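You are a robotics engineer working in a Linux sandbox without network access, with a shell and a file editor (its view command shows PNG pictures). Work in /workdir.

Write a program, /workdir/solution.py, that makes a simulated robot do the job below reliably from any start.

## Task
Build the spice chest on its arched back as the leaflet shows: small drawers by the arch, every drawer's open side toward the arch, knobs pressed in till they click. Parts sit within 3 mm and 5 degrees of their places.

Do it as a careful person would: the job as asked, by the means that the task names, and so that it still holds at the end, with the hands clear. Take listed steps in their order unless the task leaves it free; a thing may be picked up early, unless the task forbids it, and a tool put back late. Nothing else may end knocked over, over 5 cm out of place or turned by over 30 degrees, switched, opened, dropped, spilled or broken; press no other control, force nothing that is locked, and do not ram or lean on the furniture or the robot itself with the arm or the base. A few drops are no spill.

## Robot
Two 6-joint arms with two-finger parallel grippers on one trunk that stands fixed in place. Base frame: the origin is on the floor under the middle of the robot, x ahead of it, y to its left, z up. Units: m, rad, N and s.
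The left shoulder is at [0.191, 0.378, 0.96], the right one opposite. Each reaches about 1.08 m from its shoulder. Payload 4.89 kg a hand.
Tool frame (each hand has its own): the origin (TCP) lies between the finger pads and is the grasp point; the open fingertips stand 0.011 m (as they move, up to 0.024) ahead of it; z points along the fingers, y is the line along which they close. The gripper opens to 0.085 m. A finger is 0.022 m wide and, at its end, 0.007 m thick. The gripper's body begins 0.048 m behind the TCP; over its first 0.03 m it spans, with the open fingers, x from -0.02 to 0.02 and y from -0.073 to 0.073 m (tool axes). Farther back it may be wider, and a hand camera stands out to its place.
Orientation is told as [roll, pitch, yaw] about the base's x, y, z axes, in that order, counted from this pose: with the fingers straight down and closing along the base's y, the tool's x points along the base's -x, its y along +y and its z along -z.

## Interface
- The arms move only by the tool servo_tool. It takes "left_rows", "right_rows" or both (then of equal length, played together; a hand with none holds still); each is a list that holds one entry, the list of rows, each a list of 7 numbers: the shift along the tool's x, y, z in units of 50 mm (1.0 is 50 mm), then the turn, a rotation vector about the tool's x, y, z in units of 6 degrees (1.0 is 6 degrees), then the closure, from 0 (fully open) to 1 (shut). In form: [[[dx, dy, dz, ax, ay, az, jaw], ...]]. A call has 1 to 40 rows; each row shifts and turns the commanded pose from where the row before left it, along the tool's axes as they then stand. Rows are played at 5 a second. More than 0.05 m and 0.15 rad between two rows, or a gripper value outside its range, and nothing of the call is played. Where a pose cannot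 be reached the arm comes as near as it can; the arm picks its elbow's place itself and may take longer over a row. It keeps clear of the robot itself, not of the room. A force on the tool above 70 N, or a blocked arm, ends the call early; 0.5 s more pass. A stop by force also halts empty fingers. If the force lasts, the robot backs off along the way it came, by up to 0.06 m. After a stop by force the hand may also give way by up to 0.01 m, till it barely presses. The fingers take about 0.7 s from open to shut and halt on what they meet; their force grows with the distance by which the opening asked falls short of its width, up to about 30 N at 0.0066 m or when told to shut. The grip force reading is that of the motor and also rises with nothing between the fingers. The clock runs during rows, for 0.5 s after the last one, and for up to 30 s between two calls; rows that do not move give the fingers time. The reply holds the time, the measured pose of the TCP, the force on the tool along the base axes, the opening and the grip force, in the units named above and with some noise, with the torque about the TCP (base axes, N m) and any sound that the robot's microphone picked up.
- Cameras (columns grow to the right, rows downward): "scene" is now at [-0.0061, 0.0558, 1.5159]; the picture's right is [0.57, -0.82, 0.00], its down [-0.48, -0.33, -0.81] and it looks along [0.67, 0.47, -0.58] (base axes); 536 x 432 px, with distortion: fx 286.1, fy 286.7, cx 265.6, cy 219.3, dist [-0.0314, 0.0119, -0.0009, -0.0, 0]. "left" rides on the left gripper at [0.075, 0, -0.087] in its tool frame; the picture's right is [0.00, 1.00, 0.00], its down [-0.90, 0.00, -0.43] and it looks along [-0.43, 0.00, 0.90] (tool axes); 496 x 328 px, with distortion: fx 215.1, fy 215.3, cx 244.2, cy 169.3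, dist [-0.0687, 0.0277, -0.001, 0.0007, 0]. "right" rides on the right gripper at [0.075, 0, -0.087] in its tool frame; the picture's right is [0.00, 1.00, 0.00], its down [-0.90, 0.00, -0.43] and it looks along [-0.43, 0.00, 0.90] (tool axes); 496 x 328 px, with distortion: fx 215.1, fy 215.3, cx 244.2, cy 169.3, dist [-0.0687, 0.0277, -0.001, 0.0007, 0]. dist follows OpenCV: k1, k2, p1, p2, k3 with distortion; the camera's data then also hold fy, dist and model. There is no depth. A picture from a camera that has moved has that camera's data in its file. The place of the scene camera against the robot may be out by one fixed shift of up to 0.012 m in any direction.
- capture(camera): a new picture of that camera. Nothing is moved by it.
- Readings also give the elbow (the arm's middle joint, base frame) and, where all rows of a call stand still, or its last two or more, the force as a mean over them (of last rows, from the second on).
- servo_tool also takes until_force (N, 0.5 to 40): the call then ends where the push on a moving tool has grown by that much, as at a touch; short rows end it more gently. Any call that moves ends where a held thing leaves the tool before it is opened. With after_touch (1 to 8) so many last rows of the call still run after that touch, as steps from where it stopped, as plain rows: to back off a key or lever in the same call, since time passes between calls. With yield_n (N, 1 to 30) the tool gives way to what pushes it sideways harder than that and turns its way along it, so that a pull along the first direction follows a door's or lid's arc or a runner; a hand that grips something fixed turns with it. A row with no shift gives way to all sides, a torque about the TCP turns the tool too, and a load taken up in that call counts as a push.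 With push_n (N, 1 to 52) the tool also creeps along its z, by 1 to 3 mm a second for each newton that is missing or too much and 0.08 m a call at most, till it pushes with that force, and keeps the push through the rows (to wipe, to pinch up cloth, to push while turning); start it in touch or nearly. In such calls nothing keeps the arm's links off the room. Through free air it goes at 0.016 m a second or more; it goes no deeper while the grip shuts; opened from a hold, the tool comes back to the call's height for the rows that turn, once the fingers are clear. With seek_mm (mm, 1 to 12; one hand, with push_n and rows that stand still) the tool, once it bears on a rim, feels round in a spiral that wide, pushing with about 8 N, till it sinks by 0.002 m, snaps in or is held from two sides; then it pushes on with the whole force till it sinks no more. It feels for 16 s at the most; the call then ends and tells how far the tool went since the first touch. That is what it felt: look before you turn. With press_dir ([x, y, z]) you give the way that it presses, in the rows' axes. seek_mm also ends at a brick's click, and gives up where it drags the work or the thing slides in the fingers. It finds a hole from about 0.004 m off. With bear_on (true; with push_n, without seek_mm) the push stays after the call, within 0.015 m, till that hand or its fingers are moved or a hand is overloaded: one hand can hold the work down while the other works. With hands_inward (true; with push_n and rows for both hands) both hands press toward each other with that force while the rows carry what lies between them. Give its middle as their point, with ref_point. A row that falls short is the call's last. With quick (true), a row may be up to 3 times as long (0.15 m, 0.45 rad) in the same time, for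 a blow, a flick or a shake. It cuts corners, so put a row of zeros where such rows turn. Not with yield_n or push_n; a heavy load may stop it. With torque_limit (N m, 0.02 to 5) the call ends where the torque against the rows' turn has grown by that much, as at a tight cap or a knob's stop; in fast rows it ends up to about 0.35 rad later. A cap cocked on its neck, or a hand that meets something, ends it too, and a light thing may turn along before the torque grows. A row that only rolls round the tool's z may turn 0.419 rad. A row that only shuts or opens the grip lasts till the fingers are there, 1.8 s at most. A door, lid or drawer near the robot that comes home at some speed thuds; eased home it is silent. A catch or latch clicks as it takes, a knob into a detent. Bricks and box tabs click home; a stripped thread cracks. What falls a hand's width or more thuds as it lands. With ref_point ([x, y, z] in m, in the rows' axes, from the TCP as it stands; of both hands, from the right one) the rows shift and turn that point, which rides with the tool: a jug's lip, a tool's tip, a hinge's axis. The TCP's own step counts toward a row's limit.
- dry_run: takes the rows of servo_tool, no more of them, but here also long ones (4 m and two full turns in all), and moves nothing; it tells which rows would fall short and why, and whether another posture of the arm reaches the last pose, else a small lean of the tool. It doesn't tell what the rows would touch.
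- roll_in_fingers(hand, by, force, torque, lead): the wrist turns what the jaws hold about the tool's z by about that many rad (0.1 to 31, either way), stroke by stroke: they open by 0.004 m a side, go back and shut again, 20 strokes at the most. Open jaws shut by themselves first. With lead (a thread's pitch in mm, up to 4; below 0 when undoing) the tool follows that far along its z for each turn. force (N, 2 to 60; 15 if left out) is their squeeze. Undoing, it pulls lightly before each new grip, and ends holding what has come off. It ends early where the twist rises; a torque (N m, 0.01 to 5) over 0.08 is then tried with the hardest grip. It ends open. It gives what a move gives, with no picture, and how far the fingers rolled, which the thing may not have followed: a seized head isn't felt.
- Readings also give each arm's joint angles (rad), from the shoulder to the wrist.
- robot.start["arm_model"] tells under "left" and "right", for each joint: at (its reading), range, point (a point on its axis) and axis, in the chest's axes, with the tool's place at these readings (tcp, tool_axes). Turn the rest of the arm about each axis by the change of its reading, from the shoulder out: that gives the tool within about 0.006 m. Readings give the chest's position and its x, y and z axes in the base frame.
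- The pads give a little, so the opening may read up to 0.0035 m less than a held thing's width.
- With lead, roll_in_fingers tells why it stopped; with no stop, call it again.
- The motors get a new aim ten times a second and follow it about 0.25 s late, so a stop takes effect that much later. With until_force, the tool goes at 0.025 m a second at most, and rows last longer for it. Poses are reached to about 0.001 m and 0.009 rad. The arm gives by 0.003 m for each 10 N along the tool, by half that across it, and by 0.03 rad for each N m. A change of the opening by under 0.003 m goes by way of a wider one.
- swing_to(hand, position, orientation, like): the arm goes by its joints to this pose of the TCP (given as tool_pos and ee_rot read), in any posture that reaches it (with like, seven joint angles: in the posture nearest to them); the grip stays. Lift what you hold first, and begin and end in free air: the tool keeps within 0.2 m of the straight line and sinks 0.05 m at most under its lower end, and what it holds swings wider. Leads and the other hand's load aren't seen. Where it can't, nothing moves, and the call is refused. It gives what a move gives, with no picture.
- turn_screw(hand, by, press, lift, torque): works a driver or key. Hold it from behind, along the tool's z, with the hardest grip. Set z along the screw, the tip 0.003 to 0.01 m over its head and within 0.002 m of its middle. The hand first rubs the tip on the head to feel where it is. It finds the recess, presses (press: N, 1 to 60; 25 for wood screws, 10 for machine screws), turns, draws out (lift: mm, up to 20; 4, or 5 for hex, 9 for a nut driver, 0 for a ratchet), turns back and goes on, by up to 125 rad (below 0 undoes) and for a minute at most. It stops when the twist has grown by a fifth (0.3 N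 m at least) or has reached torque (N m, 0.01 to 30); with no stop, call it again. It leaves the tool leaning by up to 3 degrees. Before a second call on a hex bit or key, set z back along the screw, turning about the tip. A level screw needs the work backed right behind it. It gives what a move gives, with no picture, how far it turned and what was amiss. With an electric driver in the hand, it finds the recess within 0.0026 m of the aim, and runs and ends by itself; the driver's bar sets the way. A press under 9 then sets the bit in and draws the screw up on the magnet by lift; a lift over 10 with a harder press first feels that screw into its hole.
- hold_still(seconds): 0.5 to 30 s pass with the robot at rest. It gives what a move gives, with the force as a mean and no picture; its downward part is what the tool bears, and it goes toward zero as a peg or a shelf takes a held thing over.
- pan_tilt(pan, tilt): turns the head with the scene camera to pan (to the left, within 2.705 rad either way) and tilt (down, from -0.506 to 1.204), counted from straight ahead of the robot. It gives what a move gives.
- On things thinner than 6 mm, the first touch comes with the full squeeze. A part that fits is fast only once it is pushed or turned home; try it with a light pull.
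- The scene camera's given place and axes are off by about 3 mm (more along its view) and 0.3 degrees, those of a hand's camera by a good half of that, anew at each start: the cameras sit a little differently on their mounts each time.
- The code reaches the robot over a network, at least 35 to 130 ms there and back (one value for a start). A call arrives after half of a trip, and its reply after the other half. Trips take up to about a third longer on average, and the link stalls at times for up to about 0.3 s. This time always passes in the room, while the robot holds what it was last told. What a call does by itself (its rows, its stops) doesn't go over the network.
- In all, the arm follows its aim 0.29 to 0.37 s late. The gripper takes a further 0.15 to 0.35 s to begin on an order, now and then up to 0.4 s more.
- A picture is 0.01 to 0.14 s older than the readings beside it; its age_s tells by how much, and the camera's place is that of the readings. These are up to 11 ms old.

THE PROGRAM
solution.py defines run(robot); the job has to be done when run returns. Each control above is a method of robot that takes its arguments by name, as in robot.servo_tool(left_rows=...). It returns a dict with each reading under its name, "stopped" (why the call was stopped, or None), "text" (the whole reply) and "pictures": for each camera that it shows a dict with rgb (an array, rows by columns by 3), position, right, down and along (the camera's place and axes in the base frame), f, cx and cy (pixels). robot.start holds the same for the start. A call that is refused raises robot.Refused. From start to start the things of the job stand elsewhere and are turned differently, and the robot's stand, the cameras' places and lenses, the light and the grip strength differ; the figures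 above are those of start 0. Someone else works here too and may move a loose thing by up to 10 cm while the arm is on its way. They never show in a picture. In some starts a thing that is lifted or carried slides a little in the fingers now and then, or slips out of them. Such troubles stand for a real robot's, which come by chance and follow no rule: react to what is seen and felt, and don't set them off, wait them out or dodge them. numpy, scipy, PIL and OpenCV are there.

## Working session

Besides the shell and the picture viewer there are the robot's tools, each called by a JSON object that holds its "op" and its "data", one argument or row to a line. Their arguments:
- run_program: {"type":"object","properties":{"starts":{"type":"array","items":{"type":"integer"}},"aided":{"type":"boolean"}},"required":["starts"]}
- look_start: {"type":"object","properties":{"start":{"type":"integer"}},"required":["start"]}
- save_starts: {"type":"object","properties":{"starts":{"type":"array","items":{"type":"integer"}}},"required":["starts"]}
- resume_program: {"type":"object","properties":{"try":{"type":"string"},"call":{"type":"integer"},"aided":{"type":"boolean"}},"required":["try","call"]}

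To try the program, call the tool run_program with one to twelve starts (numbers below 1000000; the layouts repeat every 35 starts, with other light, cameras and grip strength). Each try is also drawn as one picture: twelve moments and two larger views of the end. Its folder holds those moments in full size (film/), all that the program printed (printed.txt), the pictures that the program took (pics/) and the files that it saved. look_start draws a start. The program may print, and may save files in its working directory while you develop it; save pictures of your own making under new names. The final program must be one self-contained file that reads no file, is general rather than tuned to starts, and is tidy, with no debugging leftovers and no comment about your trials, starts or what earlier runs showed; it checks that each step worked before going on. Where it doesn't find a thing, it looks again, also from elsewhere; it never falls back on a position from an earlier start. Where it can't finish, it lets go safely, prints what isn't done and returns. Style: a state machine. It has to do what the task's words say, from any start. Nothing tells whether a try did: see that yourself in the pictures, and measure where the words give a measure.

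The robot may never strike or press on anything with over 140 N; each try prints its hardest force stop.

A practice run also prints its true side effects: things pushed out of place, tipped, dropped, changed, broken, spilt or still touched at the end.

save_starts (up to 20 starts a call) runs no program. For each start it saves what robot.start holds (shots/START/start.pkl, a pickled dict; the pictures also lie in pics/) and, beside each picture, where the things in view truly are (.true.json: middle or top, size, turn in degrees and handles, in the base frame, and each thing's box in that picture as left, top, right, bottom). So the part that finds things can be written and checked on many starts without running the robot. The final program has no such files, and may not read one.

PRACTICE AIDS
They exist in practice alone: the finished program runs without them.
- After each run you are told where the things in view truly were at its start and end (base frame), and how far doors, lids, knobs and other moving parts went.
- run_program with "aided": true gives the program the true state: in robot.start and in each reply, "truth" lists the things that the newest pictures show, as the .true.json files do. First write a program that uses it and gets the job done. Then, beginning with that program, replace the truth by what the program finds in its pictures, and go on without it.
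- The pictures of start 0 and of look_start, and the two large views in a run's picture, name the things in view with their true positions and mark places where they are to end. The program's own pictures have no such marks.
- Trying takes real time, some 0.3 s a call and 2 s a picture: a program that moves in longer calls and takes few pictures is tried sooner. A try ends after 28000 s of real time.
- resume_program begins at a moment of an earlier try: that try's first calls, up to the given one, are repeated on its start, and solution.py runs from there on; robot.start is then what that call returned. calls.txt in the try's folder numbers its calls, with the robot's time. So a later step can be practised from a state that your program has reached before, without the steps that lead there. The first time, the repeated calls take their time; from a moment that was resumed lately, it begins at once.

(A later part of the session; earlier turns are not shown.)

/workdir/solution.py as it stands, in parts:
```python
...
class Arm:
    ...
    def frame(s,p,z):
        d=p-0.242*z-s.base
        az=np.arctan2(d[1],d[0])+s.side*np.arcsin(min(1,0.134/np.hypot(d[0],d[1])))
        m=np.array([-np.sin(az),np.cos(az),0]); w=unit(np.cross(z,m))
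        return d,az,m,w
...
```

View /workdir/v/a.png

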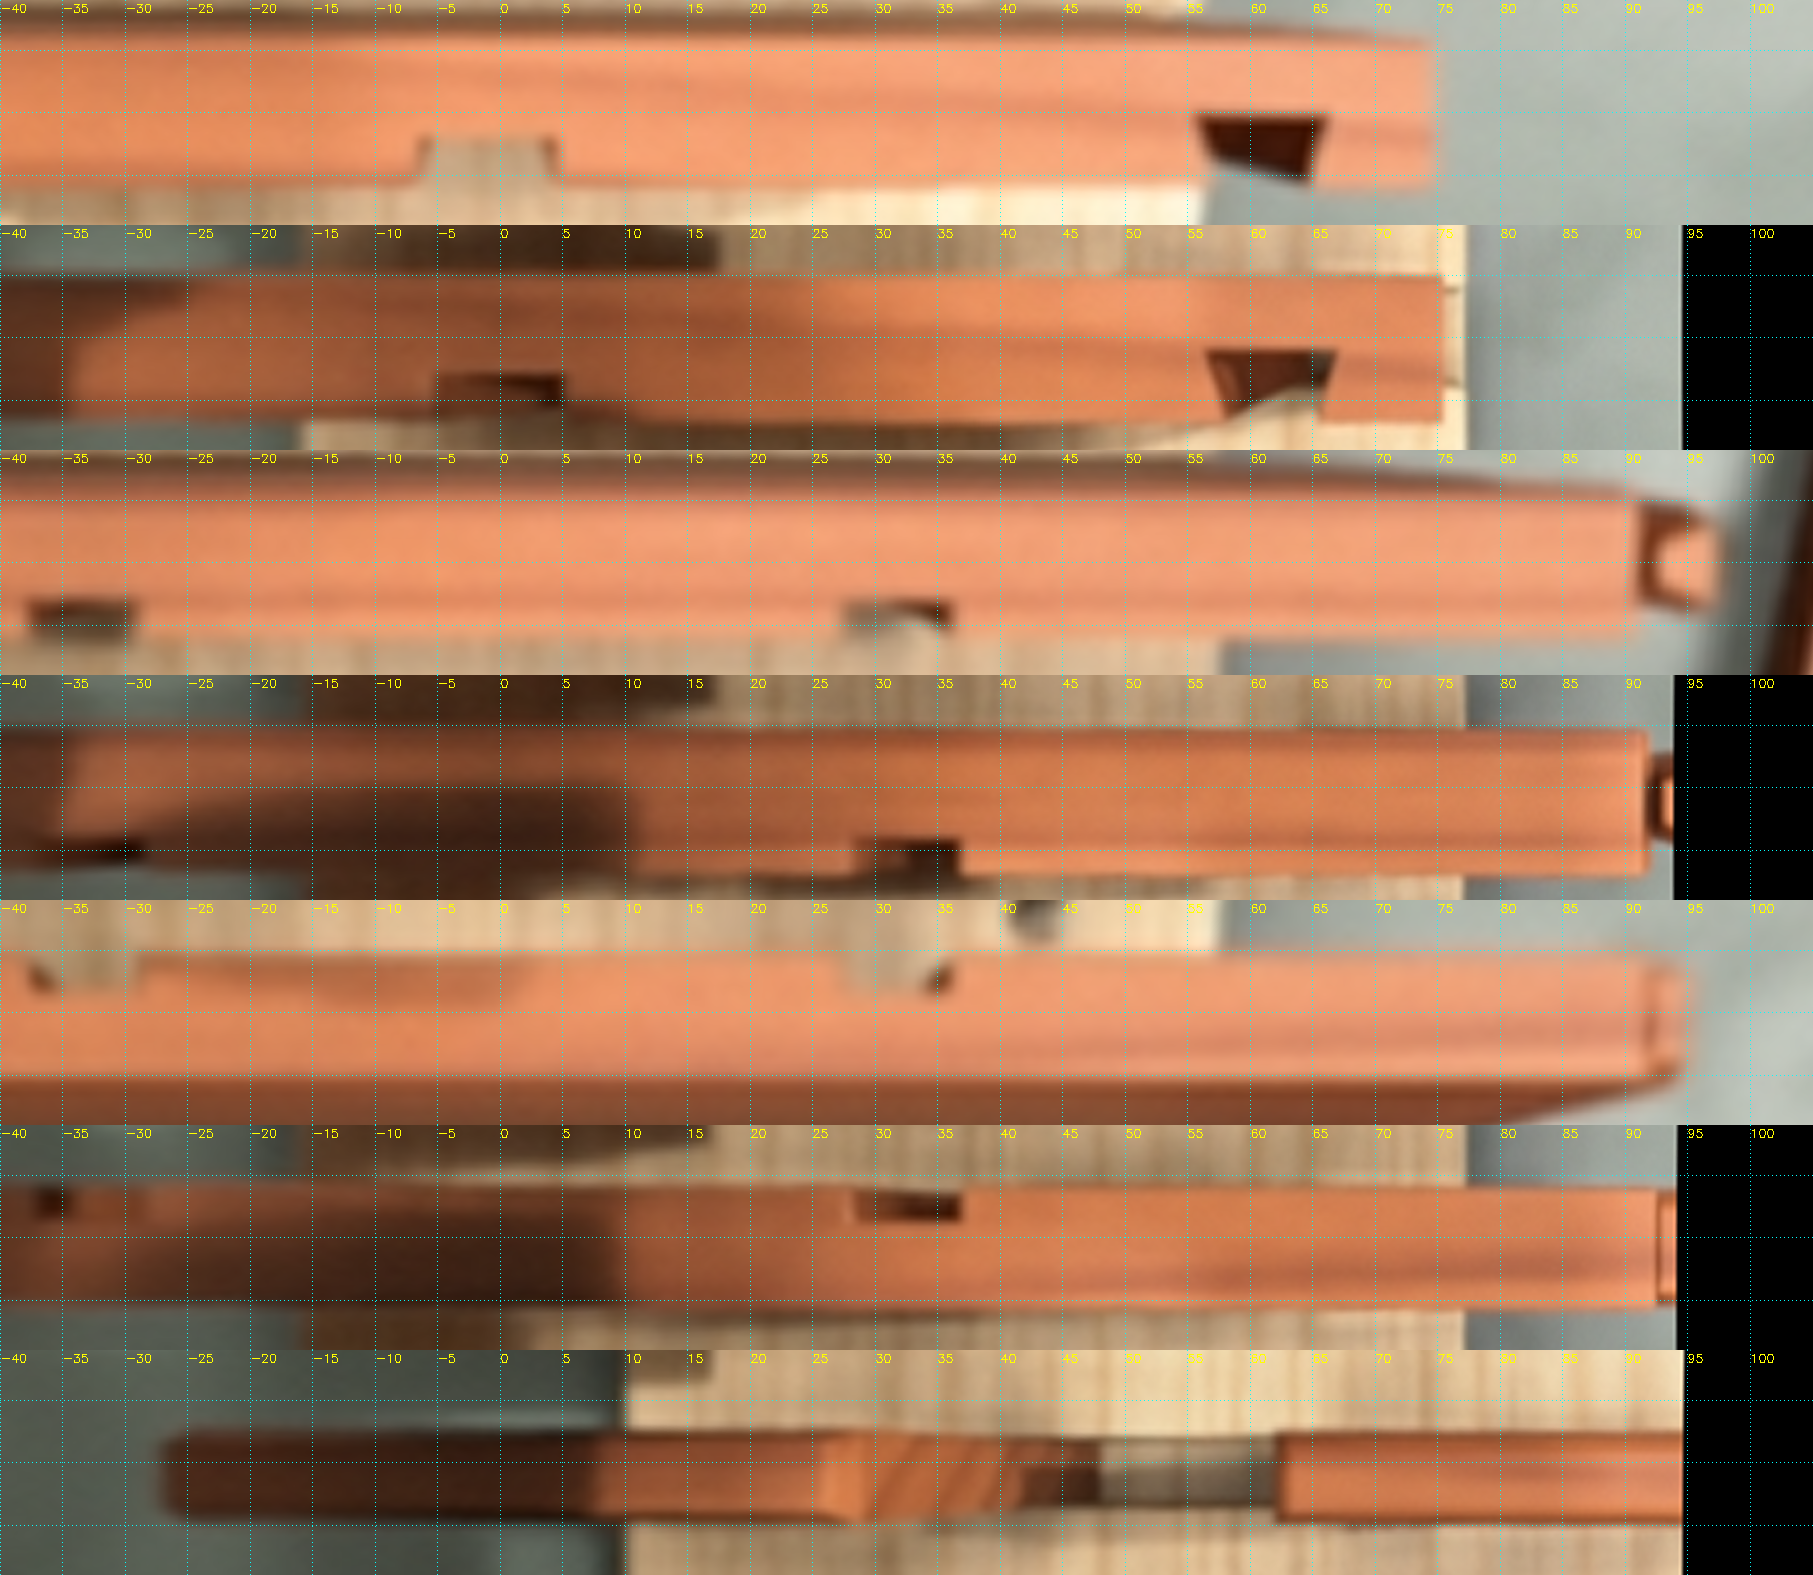

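```bash
cd /workdir
cat > dev/src/10_geometry.py <<'EOF'
import itertools

import cv2
import numpy as np
from scipy.optimize import least_squares, linear_sum_assignment
from scipy.spatial.transform import Rotation

# --------------------------------------------------------------------------------------
# Geometry. A pose is a 4 x 4 matrix; a box is a pose and three half sizes.
# --------------------------------------------------------------------------------------

MM = 0.001
X, Y, UP = np.eye(3)
SIGNS = np.array(list(itertools.product((-1.0, 1.0), repeat=3)))


def norm(v):
    return np.linalg.norm(v, axis=-1)


def unit(v):
    v = np.asarray(v, float)
    return v / np.maximum(norm(v), 1e-12)[..., None]


def turn(vector):
    return cv2.Rodrigues(np.asarray(vector, float))[0]


def rotvec(R):
    return Rotation.from_matrix(R[:3, :3]).as_rotvec()


def pose(p=(0, 0, 0), R=np.eye(3)):
    T = np.eye(4)
    T[:3, :3], T[:3, 3] = R, p
    return T


def flat_pose(x, y, z, yaw=0.0):
    return pose((x, y, z), turn(UP * yaw))


def inv(T):
    return pose(-T[:3, :3].T @ T[:3, 3], T[:3, :3].T)


def apply(T, points):
    return np.asarray(points) @ T[:3, :3].T + T[:3, 3]


def local(T, points):
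    return (np.asarray(points) - T[:3, 3]) @ T[:3, :3]


def shifted(T, by):
    return pose(T[:3, 3] + by, T[:3, :3])


def at_height(T, z):
    return shifted(T, UP * (z - T[2, 3]))


def turned_about(T, point, vector):
    return pose(point, turn(vector)) @ pose(-np.asarray(point)) @ T


def heading(v):
    return float(np.arctan2(v[1], v[0]))


def direction(azimuth):
    return np.array([np.cos(azimuth), np.sin(azimuth), 0.0])


def wrap(angle):
    return (angle + np.pi) % (2 * np.pi) - np.pi


def angle_between(a, b):
    return float(np.arccos(np.clip(unit(a) @ unit(b), -1, 1)))


def cross(a, b):
    return np.array([a[1] * b[2] - a[2] * b[1], a[2] * b[0] - a[0] * b[2], a[0] * b[1] - a[1] * b[0]])


def swing(a, b):
    """The shortest rotation vector that takes direction a to direction b."""
    return unit(cross(a, b)) * angle_between(a, b)


def axes(z, y):
    """The rotation with this z axis and with its y axis as near to y as may be."""
    z = unit(z)
    x = unit(cross(y, z))
    return np.column_stack([x, cross(z, x), z])


def bar(a, b, half_x, half_y, y=Y):
    """The box that runs from point a to point b."""
    a, b = np.asarray(a, float), np.asarray(b, float)
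    return pose((a + b) / 2, axes(b - a, y)), np.array([half_x, half_y, norm(b - a) / 2])


def moved_boxes(T, boxes):
    return [(T @ B, half) for B, half in boxes]


def box_points(boxes, spacing):
    """Points that cover the faces of the boxes."""
    out = []
    for T, half in boxes:
        ticks = [np.linspace(-1, 1, int(np.ceil(2 * h / spacing)) + 1) for h in half]
        grid = np.stack(np.meshgrid(*ticks), -1).reshape(-1, 3)
        out.append(apply(T, grid[np.abs(grid).max(1) > 0.999] * half))
    return np.vstack(out)


def distances(points, boxes):
    """Each point's distance to the nearest box, negative inside it."""
    out = np.full(len(points), 1.0)
    for T, half in boxes:
        d = np.abs(local(T, points)) - half
        out = np.minimum(out, norm(np.maximum(d, 0)) + np.minimum(d.max(1), 0))
    return out


def hidden(eye, points, boxes):
    """Which points have a box between them and the eye."""
    out = np.zeros(len(points), bool)
    for T, half in boxes:
        start = local(T, points)
        ray = local(T, eye) - start + 1e-12
        size = half - 0.3 * MM
        a, b = (-size - start) / ray, (size - start) / ray
        enter, leave = np.minimum(a, b).max(1), np.maximum(a, b).min(1)
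        out |= (enter < leave) & (enter > 0) & (enter < 1)
    return out


EOF
cat > dev/src/30_arms.py <<'EOF'
# --------------------------------------------------------------------------------------
# The arms: kinematics, the room that they take up, and motion.
# --------------------------------------------------------------------------------------

OPEN = 0.085
FINGERS_DOWN = np.diag([-1.0, 1.0, -1.0])
CAMERA_ALONG = unit([-0.4297, 0, 0.903])
CAMERA = pose((0.075, 0, -0.087), np.column_stack([Y, cross(CAMERA_ALONG, Y), CAMERA_ALONG]))
CLEAR_SIGHT = unit([-0.24, 0, 0.97])  # tool axes: the middle of what the fingers leave free
ROW_SHIFT, ROW_TURN = 0.05, np.radians(6)


def fingertip(width):
    """How far the fingertips stand ahead of the TCP at this opening."""
    return min(0.024, np.sqrt(0.0572 ** 2 - (width / 2 - 0.005) ** 2) - 0.0321)


def hand_boxes(width):
    """The gripper, its camera and the wrist, in the tool frame."""
    tip, gap = fingertip(width), width / 2
    boxes = [bar((0, 0, -0.07), (0, 0, -0.1), 0.035, 0.045),
             bar((0, 0, -0.1), (0, 0, -0.2), 0.04, 0.04),
             (CAMERA @ pose((0, 0, -0.014)), np.array([0.03, 0.018, 0.014]))]
    elbow = 0.056 + 0.25 * gap, -0.055 - 0.55 * gap
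    links = [((gap + 0.0038, tip), (gap + 0.0038, tip - 0.038), 0.011, 0.0038),
             ((gap + 0.009, tip - 0.016), (gap + 0.016, tip - 0.05), 0.0135, 0.005),
             ((gap + 0.015, tip - 0.036), (gap + 0.015, tip - 0.058), 0.018, 0.015),
             ((gap + 0.008, tip - 0.045), (0.013, -0.083), 0.0195, 0.007),
             ((gap + 0.024, tip - 0.048), elbow, 0.0135, 0.009),
             (elbow, (0.03, -0.092), 0.0135, 0.009)]
    for side in (-1, 1):
        for a, b, half_x, half_y in links:
            boxes.append(bar((0, side * a[0], a[1]), (0, side * b[0], b[1]), half_x, half_y))
    return boxes


class Arm:
    """One arm with its hand; its link lengths come from the robot's own arm model."""

    def __init__(self, rig, name):
        self.rig, self.name = rig, name
        self.jaw = 0.0
        self.mount = np.eye(4)  # correction of the hand camera's given place
        model = rig.readings["arm_model"][name]
        point, axis, tcp = (np.array(model[key]) for key in ("point", "axis", "tcp"))
        across = axis[1]
        self.base = point[0] + rig.readings["chest position"]
        self.upper = norm(np.cross(point[3] - point[1], across))
        self.fore = norm(np.cross(point[4] - point[3], across))
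        self.wrist = abs((tcp - point[5]) @ axis[5])
        self.tool = abs((tcp - point[5]) @ axis[6])
        self.offset = (point[5] - point[0]) @ across

    def read(self, what):
        return self.rig.readings[f"{self.name}_{what}"]

    @property
    def T(self):
        R = Rotation.from_euler("xyz", self.read("ee_rot")).as_matrix()
        return pose(self.read("tool_pos"), R @ FINGERS_DOWN)

    @property
    def width(self):
        return self.read("gripper_width")

    @property
    def other(self):
        return self.rig.right if self is self.rig.left else self.rig.left

    def bearing(self, point):
        return heading(np.asarray(point) - self.base)

    def wrist_frame(self, p, z):
        """The wrist's centre, the normal of the arm's plane and the last link but one."""
        centre = p - self.tool * z
        d = centre - self.base
        azimuth = heading(d) - np.arcsin(np.clip(self.offset / np.hypot(d[0], d[1]), -1, 1))
        across = direction(azimuth + np.pi / 2)
        return centre, across, unit(cross(z, across))

    def posture(self, T):
        """Spare reach (m), the last joint's angle, and nearness to the wrist's singularity."""
        z = T[:3, 2]
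        centre, across, link = self.wrist_frame(T[:3, 3], z)
        stretch = norm(centre - self.wrist * link - self.offset * across - self.base)
        spin = np.arctan2(cross(link, T[:3, 0]) @ z, -link @ T[:3, 0])
        return self.upper + self.fore - stretch, spin, abs(z @ across)

    def reaches(self, T, spare=0.008):
        left, spin, singular = self.posture(T)
        return spare <= left < 0.6 and abs(spin) < 2.93 and singular < 0.93

    def boxes(self, T=None):
        """The hand and the arm's links in the base frame."""
        T = self.T if T is None else T
        z = T[:3, 2]
        centre, across, link = self.wrist_frame(T[:3, 3], z)
        knuckle = centre - self.wrist * link
        inward = self.offset * across
        span = knuckle - inward - self.base
        d = norm(span)
        along = (d * d + self.upper ** 2 - self.fore ** 2) / (2 * d)
        rise = np.sqrt(max(self.upper ** 2 - along ** 2, 0))
        elbow = self.base + unit(span) * along + cross(unit(span), across) * rise
        return moved_boxes(T, hand_boxes(self.width)) + [
            bar(centre + 0.06 * z, centre - 0.06 * z, 0.042, 0.042, link),
            bar(centre, knuckle - 0.06 * link, 0.042, 0.042, across),
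            bar(knuckle, knuckle - 1.4 * inward, 0.042, 0.042, UP),
            bar(knuckle - inward, elbow, 0.045, 0.045, across),
            bar(elbow - 0.4 * inward, elbow + 1.5 * inward, 0.062, 0.062, UP),
            bar(elbow + inward, self.base + inward, 0.058, 0.058, across)]

    def line(self, A, B, step):
        """Poses from A to B, at most one row apart; the last joint stays within its range."""
        spin_a, spin_b = self.posture(A)[1], self.posture(B)[1]
        tilt = swing(A[:3, 2], B[:3, 2])

        def between(t):
            p, z = A[:3, 3] * (1 - t) + B[:3, 3] * t, turn(tilt * t) @ A[:3, 2]
            x = turn(-z * (spin_a * (1 - t) + spin_b * t)) @ -self.wrist_frame(p, z)[2]
            return pose(p, axes(z, cross(z, x)))

        count = max(1, int(np.ceil(norm(B[:3, 3] - A[:3, 3]) / step)))
        while True:
            poses = [between(i / count) for i in range(count + 1)]
            worst = max(norm(rotvec(inv(a) @ b)) for a, b in zip(poses, poses[1:]))
            if worst <= 0.14 or count > 400:
                return poses[1:]
            count = max(count + 1, int(count * worst / 0.14))

    def path(self, goals, step=0.045):
        poses = [self.T]
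        for goal in goals:
            poses += self.line(poses[-1], goal, step)
        return poses

    def rows(self, goals, step=0.045):
        poses = self.path(goals, step)
        steps = [inv(a) @ b for a, b in zip(poses, poses[1:])]
        return [[*(D[:3, 3] / ROW_SHIFT).tolist(), *(rotvec(D) / ROW_TURN).tolist(), self.jaw]
                for D in steps]

    def still(self, count):
        return [[0.0] * 6 + [self.jaw]] * count

    def move(self, *goals, step=0.045, rest=0, **options):
        """Goes through the goals in straight lines. Tells why it was stopped, or None."""
        return self.rig.play({self: self.rows(goals, step) + self.still(rest)}, **options)

    def settle(self, goal, points=((0, 0, 0),), within=0.7 * MM, tries=4):
        """Corrects the pose till these points of the tool frame are over their places."""
        for _ in range(tries):
            error = apply(goal, points) - apply(self.T, points)
            if norm(error * (1, 1, 0.5)).max() < within:
                break
            self.move(goal)

    def set_jaw(self, width):
        self.jaw = float(np.clip(1 - width / OPEN, 0, 1))

    def grip(self, width):
        self.set_jaw(width)
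        self.rig.play({self: self.still(2)})

    def looking(self, target, distance, azimuth, elevation):
        """The tool pose whose camera sees the target along this azimuth, downward by elevation."""
        pitch = elevation - np.arctan2(CLEAR_SIGHT[2], -CLEAR_SIGHT[0])
        R = turn(UP * azimuth) @ turn(Y * pitch) @ FINGERS_DOWN
        return pose(target - R @ (distance * CLEAR_SIGHT + CAMERA[:3, 3]), R)


class Rig:
    """The robot: both arms, the cameras and the newest readings."""

    def __init__(self, robot):
        self.robot, self.readings = robot, robot.start
        self.left, self.right = Arm(self, "left"), Arm(self, "right")
        self.arms = (self.left, self.right)

    def play(self, rows, **options):
        """Plays the rows of one or both arms. Tells why it was stopped, or None."""
        count = max(map(len, rows.values()))
        rows = {arm: own + arm.still(count - len(own)) for arm, own in rows.items()}
        for first in range(0, count, 40):
            call = {f"{arm.name}_rows": [own[first:first + 40]] for arm, own in rows.items()}
            self.readings = self.robot.servo_tool(**call, **options)
            if self.readings["stopped"]:
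                break
        return self.readings["stopped"]

    def view(self, arm=None):
        """A new picture from this arm's hand camera, or from the scene camera."""
        camera = arm.name if arm else "scene"
        picture = self.robot.capture(camera=camera)["pictures"][camera]
        return View(picture, arm, self.left.boxes() + self.right.boxes())


EOF
cat > dev/src/40_views.py <<'EOF'
# --------------------------------------------------------------------------------------
# Pictures.
# --------------------------------------------------------------------------------------

def ramp(value, low, high):
    return np.clip((value - low) / (high - low), 0, 1)


class View:
    """A picture with its camera, what the robot hides in it, and a map of each material."""

    def __init__(self, picture, arm, robot_boxes):
        self.arm = arm
        self.rgb = np.asarray(picture["rgb"], np.float32)
        self.linear = (self.rgb / 255) ** 2.2
        self.size = np.array(self.rgb.shape[1::-1])
        self.focal = np.array([picture["f"], picture.get("fy", picture["f"])])
        self.centre = np.array([picture["cx"], picture["cy"]])
        self.distortion = np.array(picture.get("dist", np.zeros(5)), float)
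        self.given = pose(picture["position"], axes(picture["along"], picture["down"]))
        if arm:
            self.given = arm.T @ CAMERA
        self.free = 1 - self.cover(robot_boxes, 5)
        red, green, blue = np.log(cv2.GaussianBlur(self.rgb, (0, 0), 0.6) + 6).transpose(2, 0, 1)
        self.warmth = red - green - 0.4 * (green - blue)
        self.maps = {
            "cherry": ramp(self.warmth, 0.1, 0.22),
            "pine": ramp(green, 4.4, 4.8) * ramp(-self.warmth, -0.2, -0.1) * ramp(red - green, -0.05, -0.01),
        }

    @property
    def T(self):
        return self.given @ self.arm.mount if self.arm else self.given

    @property
    def eye(self):
        return self.T[:3, 3]

    def pixels(self, q):
        """Pixels of points given in the camera's own frame."""
        depth = np.maximum(q[..., 2], 1e-4)
        x, y = q[..., 0] / depth, q[..., 1] / depth
        shrink = np.minimum(1, 4 / np.sqrt(x * x + y * y + 1e-12))
        x, y = x * shrink, y * shrink
        r = np.minimum(x * x + y * y, 3)
        k1, k2, p1, p2, k3 = self.distortion
        gain = 1 + r * (k1 + r * (k2 + r * k3))
        u = x * gain + 2 * p1 * x * y + p2 * (r + 2 * x * x)
        v = y * gain + 2 * p2 * x * y + p1 * (r + 2 * y * y)
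        return np.stack([u, v], -1) * self.focal + self.centre

    def project(self, points):
        return self.pixels(local(self.T, points))

    def rays(self, uv):
        plain = ((np.asarray(uv, float) - self.centre) / self.focal).reshape(-1, 1, 2)
        xy = cv2.undistortPoints(plain, np.eye(3), self.distortion)[:, 0]
        return unit(np.column_stack([xy, np.ones(len(xy))])) @ self.T[:3, :3].T

    def cover(self, boxes, grow):
        """A picture that is 1 where the boxes show, grown by so many pixels."""
        mask = np.zeros(self.rgb.shape[:2], np.uint8)
        for box in boxes:
            q = local(self.T, box_points([box], box[1].max() / 2))
            uv = self.pixels(q[q[:, 2] > 0.004])
            if len(uv) > 2:
                cv2.fillConvexPoly(mask, cv2.convexHull(uv.round().astype(np.int32)), 1)
        return cv2.dilate(mask, np.ones((2 * grow + 1,) * 2, np.uint8)).astype(np.float32)


def sample(image, uv, smooth=cv2.INTER_LINEAR):
    """The image's values at these pixels; 0 outside of it."""
    where = uv.reshape(len(uv), -1, 2).astype(np.float32)
    return cv2.remap(image, where, None, smooth).reshape(uv.shape[:-1] + image.shape[2:])


EOF
cat > dev/hooks.py <<'EOF'
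# ---- dev hooks
import pickle, time, os
_T0=time.time()
def log(*a):
    with np.printoptions(precision=2,suppress=True,linewidth=200):
        with open('log.txt','a') as f: print(*a,file=f)
class Spy:
    def __init__(s,robot):
        s._r=robot; s.start=robot.start; s.Refused=robot.Refused; s.n=0; s.last={k:v for k,v in robot.start.items() if k!='pictures'}; s.rig=None
        pickle.dump(s.last,open('first.pkl','wb'))
    def __getattr__(s,name):
        f=getattr(s._r,name)
        def call(**k):
            try: l=f(**k)
            except s.Refused as e: log('  REFUSED',name,e); raise
            s.n+=1
            if name=='capture':
                p=dict(l['pictures'][k['camera']]); rgb=p.pop('rgb'); cv2.imwrite(f'c{s.n:03d}.png',np.asarray(rgb)[...,::-1])
                pickle.dump({'camera':k['camera'],'picture':p,'last':s.last,'truth':l.get('truth'),'mounts':[a.mount for a in s.rig.arms],'state':dev_state()},open(f'c{s.n:03d}.pkl','wb'))
                log(f'  #{s.n} capture',k['camera'])
            elif 't' in l:
                s.last={a:b for a,b in l.items() if a not in('pictures','truth')}
                opt={a:b for a,b in k.items() if not a.endswith('_rows')}
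                extra={a:b for a,b in l.items() if not a.startswith(('left_','right_','chest','head','left j','right j','stopped')) and a not in('t','text','pictures','truth')}
                o=''
                for h in('left','right'):
                    if h+'_rows' in k: o+=f" {h[0].upper()}x{len(k[h+'_rows'][0])} {l[h+'_tool_pos']} {l[h+'_ee_rot']} F{l.get(h+'_mean force',l[h+'_force'])} w{l[h+'_gripper_width']}"
                log(f"  #{s.n} t{l['t']} r{time.time()-_T0:.0f}"+('' if name=='servo_tool' else name)+o.replace(', ',','),opt or '',(l['stopped'] or '')[:110],extra or '')
            return l
        return call
_JOB=[]
def dev_state():
    return _JOB[0].dev_state() if _JOB else None
_init=Rig.__init__
def _rig_init(self,robot):
    _init(self,robot)
    if isinstance(robot,Spy): robot.rig=self
Rig.__init__=_rig_init
EOF
cat > dev/exp_survey.py <<'EOF'
def run(robot):
    robot=Spy(robot); rig=Rig(robot); L,R=rig.arms
    tr=robot.start['truth']
    get=lambda n:[np.array(t['centre']) for t in tr if n in t['name']]
    back=get('back')[0]; rack=get('plain')[0]*.5+get('grooved')[0]*.5
    away=unit((back-rack)*[1,1,0])
    def near(arm,tg,d,az,el):
        opts=sorted(((abs(a)+abs(e)*1.5,a,e) for a in np.arange(-3,3.1,.2) for e in np.arange(-.6,.7,.1)))
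        for _,a,e in opts:
            T=arm.looking(tg,d,arm.bearing(tg)+az+a,el+e)
            if arm.reaches(T): return T
    def rest(arm,tg): 
        return arm.looking(arm.base*[1,1,0]+direction(arm.bearing(tg))*0.6+[0,0,.74],0.4,arm.bearing(tg),1.2)
    d1=back+away*0.25; d2=back+away*0.45
    for a,b in zip([(rack*.5+back*.5,0.40,0,1.2),(rack,0.27,0,1.0),(rack,0.25,1.4,1.3),(rack,0.25,-2.7,1.4)],[(d2,0.38,0,1.15),(d1,0.36,0,1.2),(d1,0.33,2.7,1.6),(d2,0.33,2.7,1.6)]):
        rig.play({L:L.rows([near(L,*a)])+L.still(2),R:R.rows([near(R,*b)])+R.still(2)})
        rig.view(L); rig.view(R)
    rig.view()
EOF
cat dev/src/{10,30,40}*.py dev/hooks.py dev/exp_survey.py > solution.py
```

```text
(no output)
```

{"op": "run_program", "data": {
  "starts": [0,4,12,29],
  "aided": true
}}

```text
start 0: the program ran to its end; ended at 17 s after 13 calls; force stops 0; side effects: none; picture: runs/009_start0/film.png
truly, at the start (base frame, m): arched chest back middle [0.61, 0.475, 0.75], turned 50.0 degrees; chest side middle [0.349, 0.578, 0.781], turned -135.0 degrees; chest side middle [0.381, 0.609, 0.781], turned -135.0 degrees; plain dovetailed board middle [0.412, 0.641, 0.781], turned -45.0 degrees; grooved dovetailed board middle [0.444, 0.673, 0.781], turned -45.0 degrees; chest shelf board middle [0.476, 0.705, 0.781], turned -45.0 degrees; chest divider middle [0.476, 0.769, 0.781], turned 45.0 degrees; chest divider middle [0.54, 0.705, 0.781], turned 45.0 degrees; wide spice drawer middle [0.771, 0.153, 0.775], turned 116.0 degrees; small spice drawer middle [0.682, 0.311, 0.775], turned 74.0 degrees; small spice drawer middle [0.786, 0.293, 0.775], turned 126.0 degrees; small spice drawer middle [0.938, 0.171, 0.775], turned -26.0 degrees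; walnut drawer knob middle [0.863, 0.466, 0.755], turned -72.0 degrees; walnut drawer knob middle [0.933, 0.359, 0.755], turned 51.0 degrees; walnut drawer knob middle [0.979, 0.262, 0.755], turned -82.0 degrees
truly, at the end (base frame, m): arched chest back middle [0.61, 0.475, 0.75], turned 50.0 degrees; chest side middle [0.349, 0.578, 0.781], turned -135.0 degrees; chest side middle [0.381, 0.609, 0.781], turned -135.0 degrees; plain dovetailed board middle [0.412, 0.641, 0.781], turned -45.0 degrees; grooved dovetailed board middle [0.444, 0.673, 0.781], turned -45.0 degrees; chest shelf board middle [0.476, 0.705, 0.781], turned -45.0 degrees; chest divider middle [0.476, 0.769, 0.781], turned 45.0 degrees; chest divider middle [0.54, 0.705, 0.781], turned 45.0 degrees; wide spice drawer middle [0.771, 0.153, 0.775], turned 116.0 degrees; small spice drawer middle [0.682, 0.311, 0.775], turned 74.0 degrees; small spice drawer middle [0.786, 0.293, 0.775], turned 126.0 degrees; small spice drawer middle [0.938, 0.171, 0.775], turned -26.0 degrees; walnut drawer knob middle [0.863, 0.466, 0.755], turned -72.0 degrees; walnut drawer knob middle [0.835, 0.317, 0.748], turned -45.0 degrees; walnut drawer knob middle [0.933, 0.359, 0.755], turned 51.0 degrees; walnut drawer knob middle [0.979, 0.262, 0.755], turned -82.0 degrees

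start 4: the program ran to its end; ended at 19 s after 13 calls; force stops 0; side effects: none; picture: runs/009_start4/film.png
truly, at the start (base frame, m): arched chest back middle [0.891, -0.047, 0.75], turned -90.0 degrees; chest side middle [0.705, 0.212, 0.781], turned -180.0 degrees; chest side middle [0.75, 0.212, 0.781], turned -180.0 degrees; plain dovetailed board middle [0.795, 0.212, 0.781], turned -90.0 degrees; grooved dovetailed board middle [0.84, 0.212, 0.781], turned -90.0 degrees; chest shelf board middle [0.885, 0.212, 0.781], turned -90.0 degrees; chest divider middle [0.93, 0.257, 0.781], turned 0.0 degrees; chest divider middle [0.93, 0.167, 0.781], turned 0.0 degrees; wide spice drawer middle [0.711, -0.362, 0.775], turned -69.0 degrees; small spice drawer middle [0.732, -0.154, 0.775], turned -66.0 degrees; small spice drawer middle [0.839, -0.262, 0.775], turned 80.0 degrees; small spice drawer middle [0.822, -0.435, 0.775], turned 107.0 degrees; walnut drawer knob middle [0.973, -0.192, 0.755], turned -170.0 degrees; walnut drawer knob middle [0.926, -0.31, 0.767], turned -97.0 degrees; walnut drawer knob middle [0.96, -0.337, 0.755], turned -121.0 degrees; walnut drawer knob middle [0.988, -0.416, 0.755], turned 93.0 degrees
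truly, at the end (base frame, m): arched chest back middle [0.891, -0.047, 0.75], turned -90.0 degrees; chest side middle [0.705, 0.212, 0.781], turned -180.0 degrees; chest side middle [0.75, 0.212, 0.781], turned -180.0 degrees; plain dovetailed board middle [0.795, 0.212, 0.781], turned -90.0 degrees; grooved dovetailed board middle [0.84, 0.212, 0.781], turned -90.0 degrees; chest shelf board middle [0.885, 0.212, 0.781], turned -90.0 degrees; chest divider middle [0.93, 0.257, 0.781], turned 0.0 degrees; chest divider middle [0.93, 0.167, 0.781], turned 0.0 degrees; wide spice drawer middle [0.711, -0.362, 0.775], turned -69.0 degrees; small spice drawer middle [0.732, -0.154, 0.775], turned -66.0 degrees; small spice drawer middle [0.839, -0.262, 0.775], turned 80.0 degrees; small spice drawer middle [0.822, -0.435, 0.775], turned 107.0 degrees; walnut drawer knob middle [0.973, -0.192, 0.755], turned -170.0 degrees; walnut drawer knob middle [0.926, -0.31, 0.767], turned -97.0 degrees; walnut drawer knob middle [0.96, -0.337, 0.755], turned -121.0 degrees; walnut drawer knob middle [0.988, -0.416, 0.755], turned 93.0 degrees

start 12: the program ran to its end; ended at 18 s after 13 calls; force stops 0; side effects: none; picture: runs/009_start12/film.png
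truly, at the start (base frame, m): arched chest back middle [0.78, 0.116, 0.75], turned 179.0 degrees; chest side middle [0.655, 0.362, 0.781], turned -180.0 degrees; chest side middle [0.7, 0.362, 0.781], turned -180.0 degrees; plain dovetailed board middle [0.745, 0.362, 0.781], turned -90.0 degrees; grooved dovetailed board middle [0.79, 0.362, 0.781], turned -90.0 degrees; chest shelf board middle [0.835, 0.362, 0.781], turned -90.0 degrees; chest divider middle [0.88, 0.407, 0.781], turned 0.0 degrees; chest divider middle [0.88, 0.317, 0.781], turned 0.0 degrees; wide spice drawer middle [0.66, -0.209, 0.775], turned -80.0 degrees; small spice drawer middle [0.753, -0.033, 0.775], turned -119.0 degrees; small spice drawer middle [0.766, -0.181, 0.775], turned 87.0 degrees; small spice drawer middle [0.825, -0.363, 0.775], turned 83.0 degrees; walnut drawer knob middle [0.881, -0.097, 0.748], turned 39.0 degrees; walnut drawer knob middle [0.9, -0.148, 0.755], turned 71.0 degrees; walnut drawer knob middle [0.945, -0.174, 0.755], turned -149.0 degrees; walnut drawer knob middle [0.868, -0.259, 0.748], turned 174.0 degrees
truly, at the end (base frame, m): arched chest back middle [0.78, 0.116, 0.75], turned 179.0 degrees; chest side middle [0.655, 0.362, 0.781], turned -180.0 degrees; chest side middle [0.7, 0.362, 0.781], turned -180.0 degrees; plain dovetailed board middle [0.745, 0.362, 0.781], turned -90.0 degrees; grooved dovetailed board middle [0.79, 0.362, 0.781], turned -90.0 degrees; chest shelf board middle [0.835, 0.362, 0.781], turned -90.0 degrees; chest divider middle [0.88, 0.407, 0.781], turned 0.0 degrees; chest divider middle [0.88, 0.317, 0.781], turned 0.0 degrees; wide spice drawer middle [0.66, -0.209, 0.775], turned -80.0 degrees; small spice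 drawer middle [0.753, -0.033, 0.775], turned -119.0 degrees; small spice drawer middle [0.766, -0.181, 0.775], turned 87.0 degrees; small spice drawer middle [0.825, -0.363, 0.775], turned 83.0 degrees; walnut drawer knob middle [0.881, -0.097, 0.748], turned 39.0 degrees; walnut drawer knob middle [0.9, -0.148, 0.755], turned 71.0 degrees; walnut drawer knob middle [0.945, -0.174, 0.755], turned -149.0 degrees; walnut drawer knob middle [0.868, -0.259, 0.748], turned 174.0 degrees

start 29: the program ran to its end; ended at 17 s after 13 calls; force stops 0; side effects: none; picture: runs/009_start29/film.png
truly, at the start (base frame, m): arched chest back middle [0.821, -0.017, 0.75], turned -88.0 degrees; chest side middle [0.655, 0.262, 0.781], turned -180.0 degrees; chest side middle [0.7, 0.262, 0.781], turned -180.0 degrees; plain dovetailed board middle [0.745, 0.262, 0.781], turned -90.0 degrees; grooved dovetailed board middle [0.79, 0.262, 0.781], turned -90.0 degrees; chest shelf board middle [0.835, 0.262, 0.781], turned -90.0 degrees; chest divider middle [0.88, 0.307, 0.781], turned 0.0 degrees; chest divider middle [0.88, 0.217, 0.781], turned 0.0 degrees; wide spice drawer middle [0.662, -0.288, 0.775], turned -90.0 degrees; small spice drawer middle [0.67, -0.1, 0.775], turned -123.0 degrees; small spice drawer middle [0.771, -0.201, 0.775], turned 92.0 degrees; small spice drawer middle [0.767, -0.342, 0.775], turned -102.0 degrees; walnut drawer knob middle [0.913, -0.225, 0.755], turned 117.0 degrees; walnut drawer knob middle [0.81, -0.275, 0.749], turned -98.0 degrees; walnut drawer knob middle [0.952, -0.355, 0.755], turned -133.0 degrees; knob block middle [0.85, -0.256, 0.751], turned -87.0 degrees
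truly, at the end (base frame, m): arched chest back middle [0.821, -0.017, 0.75], turned -88.0 degrees; chest side middle [0.655, 0.262, 0.781], turned -180.0 degrees; chest side middle [0.7, 0.262, 0.781], turned -180.0 degrees; plain dovetailed board middle [0.745, 0.262, 0.781], turned -90.0 degrees; grooved dovetailed board middle [0.79, 0.262, 0.781], turned -90.0 degrees; chest shelf board middle [0.835, 0.262, 0.781], turned -90.0 degrees; chest divider middle [0.88, 0.307, 0.781], turned 0.0 degrees; chest divider middle [0.88, 0.217, 0.781], turned 0.0 degrees; wide spice drawer middle [0.662, -0.288, 0.775], turned -90.0 degrees; small spice drawer middle [0.67, -0.1, 0.775], turned -123.0 degrees; small spice drawer middle [0.771, -0.201, 0.775], turned 92.0 degrees; small spice drawer middle [0.767, -0.342, 0.775], turned -102.0 degrees; walnut drawer knob middle [0.958, -0.149, 0.755], turned 156.0 degrees; walnut drawer knob middle [0.913, -0.225, 0.755], turned 117.0 degrees; walnut drawer knob middle [0.81, -0.275, 0.749], turned -98.0 degrees; walnut drawer knob middle [0.952, -0.355, 0.755], turned -133.0 degrees
```

```bash
cd /workdir; ls runs; for d in runs/009* runs/01[0-2]*; do tail -4 $d/log.txt | cut -c1-250; stat -c '%y' $d/first.pkl; done
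```

```text
003_start3
004_start3
005_start3
006_start6
007_start6
008_start6
009_start0
009_start12
009_start29
009_start4
  #10 t17.1 r16 Lx30 [0.4202,0.633,0.9344] [-0.002,0.07,-1.93] F[0.14,0.08,0.06] w0.085 Rx30 [0.8263,0.1429,0.9601] [0.0,0.471,-3.0] F[0.07,-0.5,0.27] w0.0853   
  #11 capture left
  #12 capture right
  #13 capture scene
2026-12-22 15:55:11.415848523 +0000
  #10 t17.4 r14 Lx32 [0.7431,0.3531,0.9345] [0.0,0.07,-2.782] F[-0.04,-0.1,-0.27] w0.0854 Rx32 [0.7479,-0.3155,0.9768] [0.007,0.272,2.817] F[0.18,-0.03,-0.04] w0.0852   
  #11 capture left
  #12 capture right
  #13 capture scene
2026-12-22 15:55:09.559514695 +0000
  #10 t17.0 r14 Lx32 [0.7416,0.2567,0.9349] [0.002,0.074,-2.922] F[0.13,0.0,0.29] w0.085 Rx32 [0.8538,-0.4314,0.9743] [-0.005,0.272,2.653] F[-0.15,-0.16,0.11] w0.0851   
  #11 capture left
  #12 capture right
  #13 capture scene
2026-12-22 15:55:11.379679597 +0000
  #10 t18.3 r15 Lx32 [0.7922,0.2085,0.9358] [-0.004,0.072,-2.967] F[0.2,0.23,0.19] w0.0851 Rx32 [0.9632,-0.4503,0.9772] [0.002,0.269,2.637] F[-0.17,0.13,-0.08] w0.0852   
  #11 capture left
  #12 capture right
  #13 capture scene
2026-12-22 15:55:11.547780577 +0000tail: cannot open 'runs/01[0-2]*/log.txt' for reading: No such file or directory
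stat: cannot statx 'runs/01[0-2]*/first.pkl': No such file or directory
```

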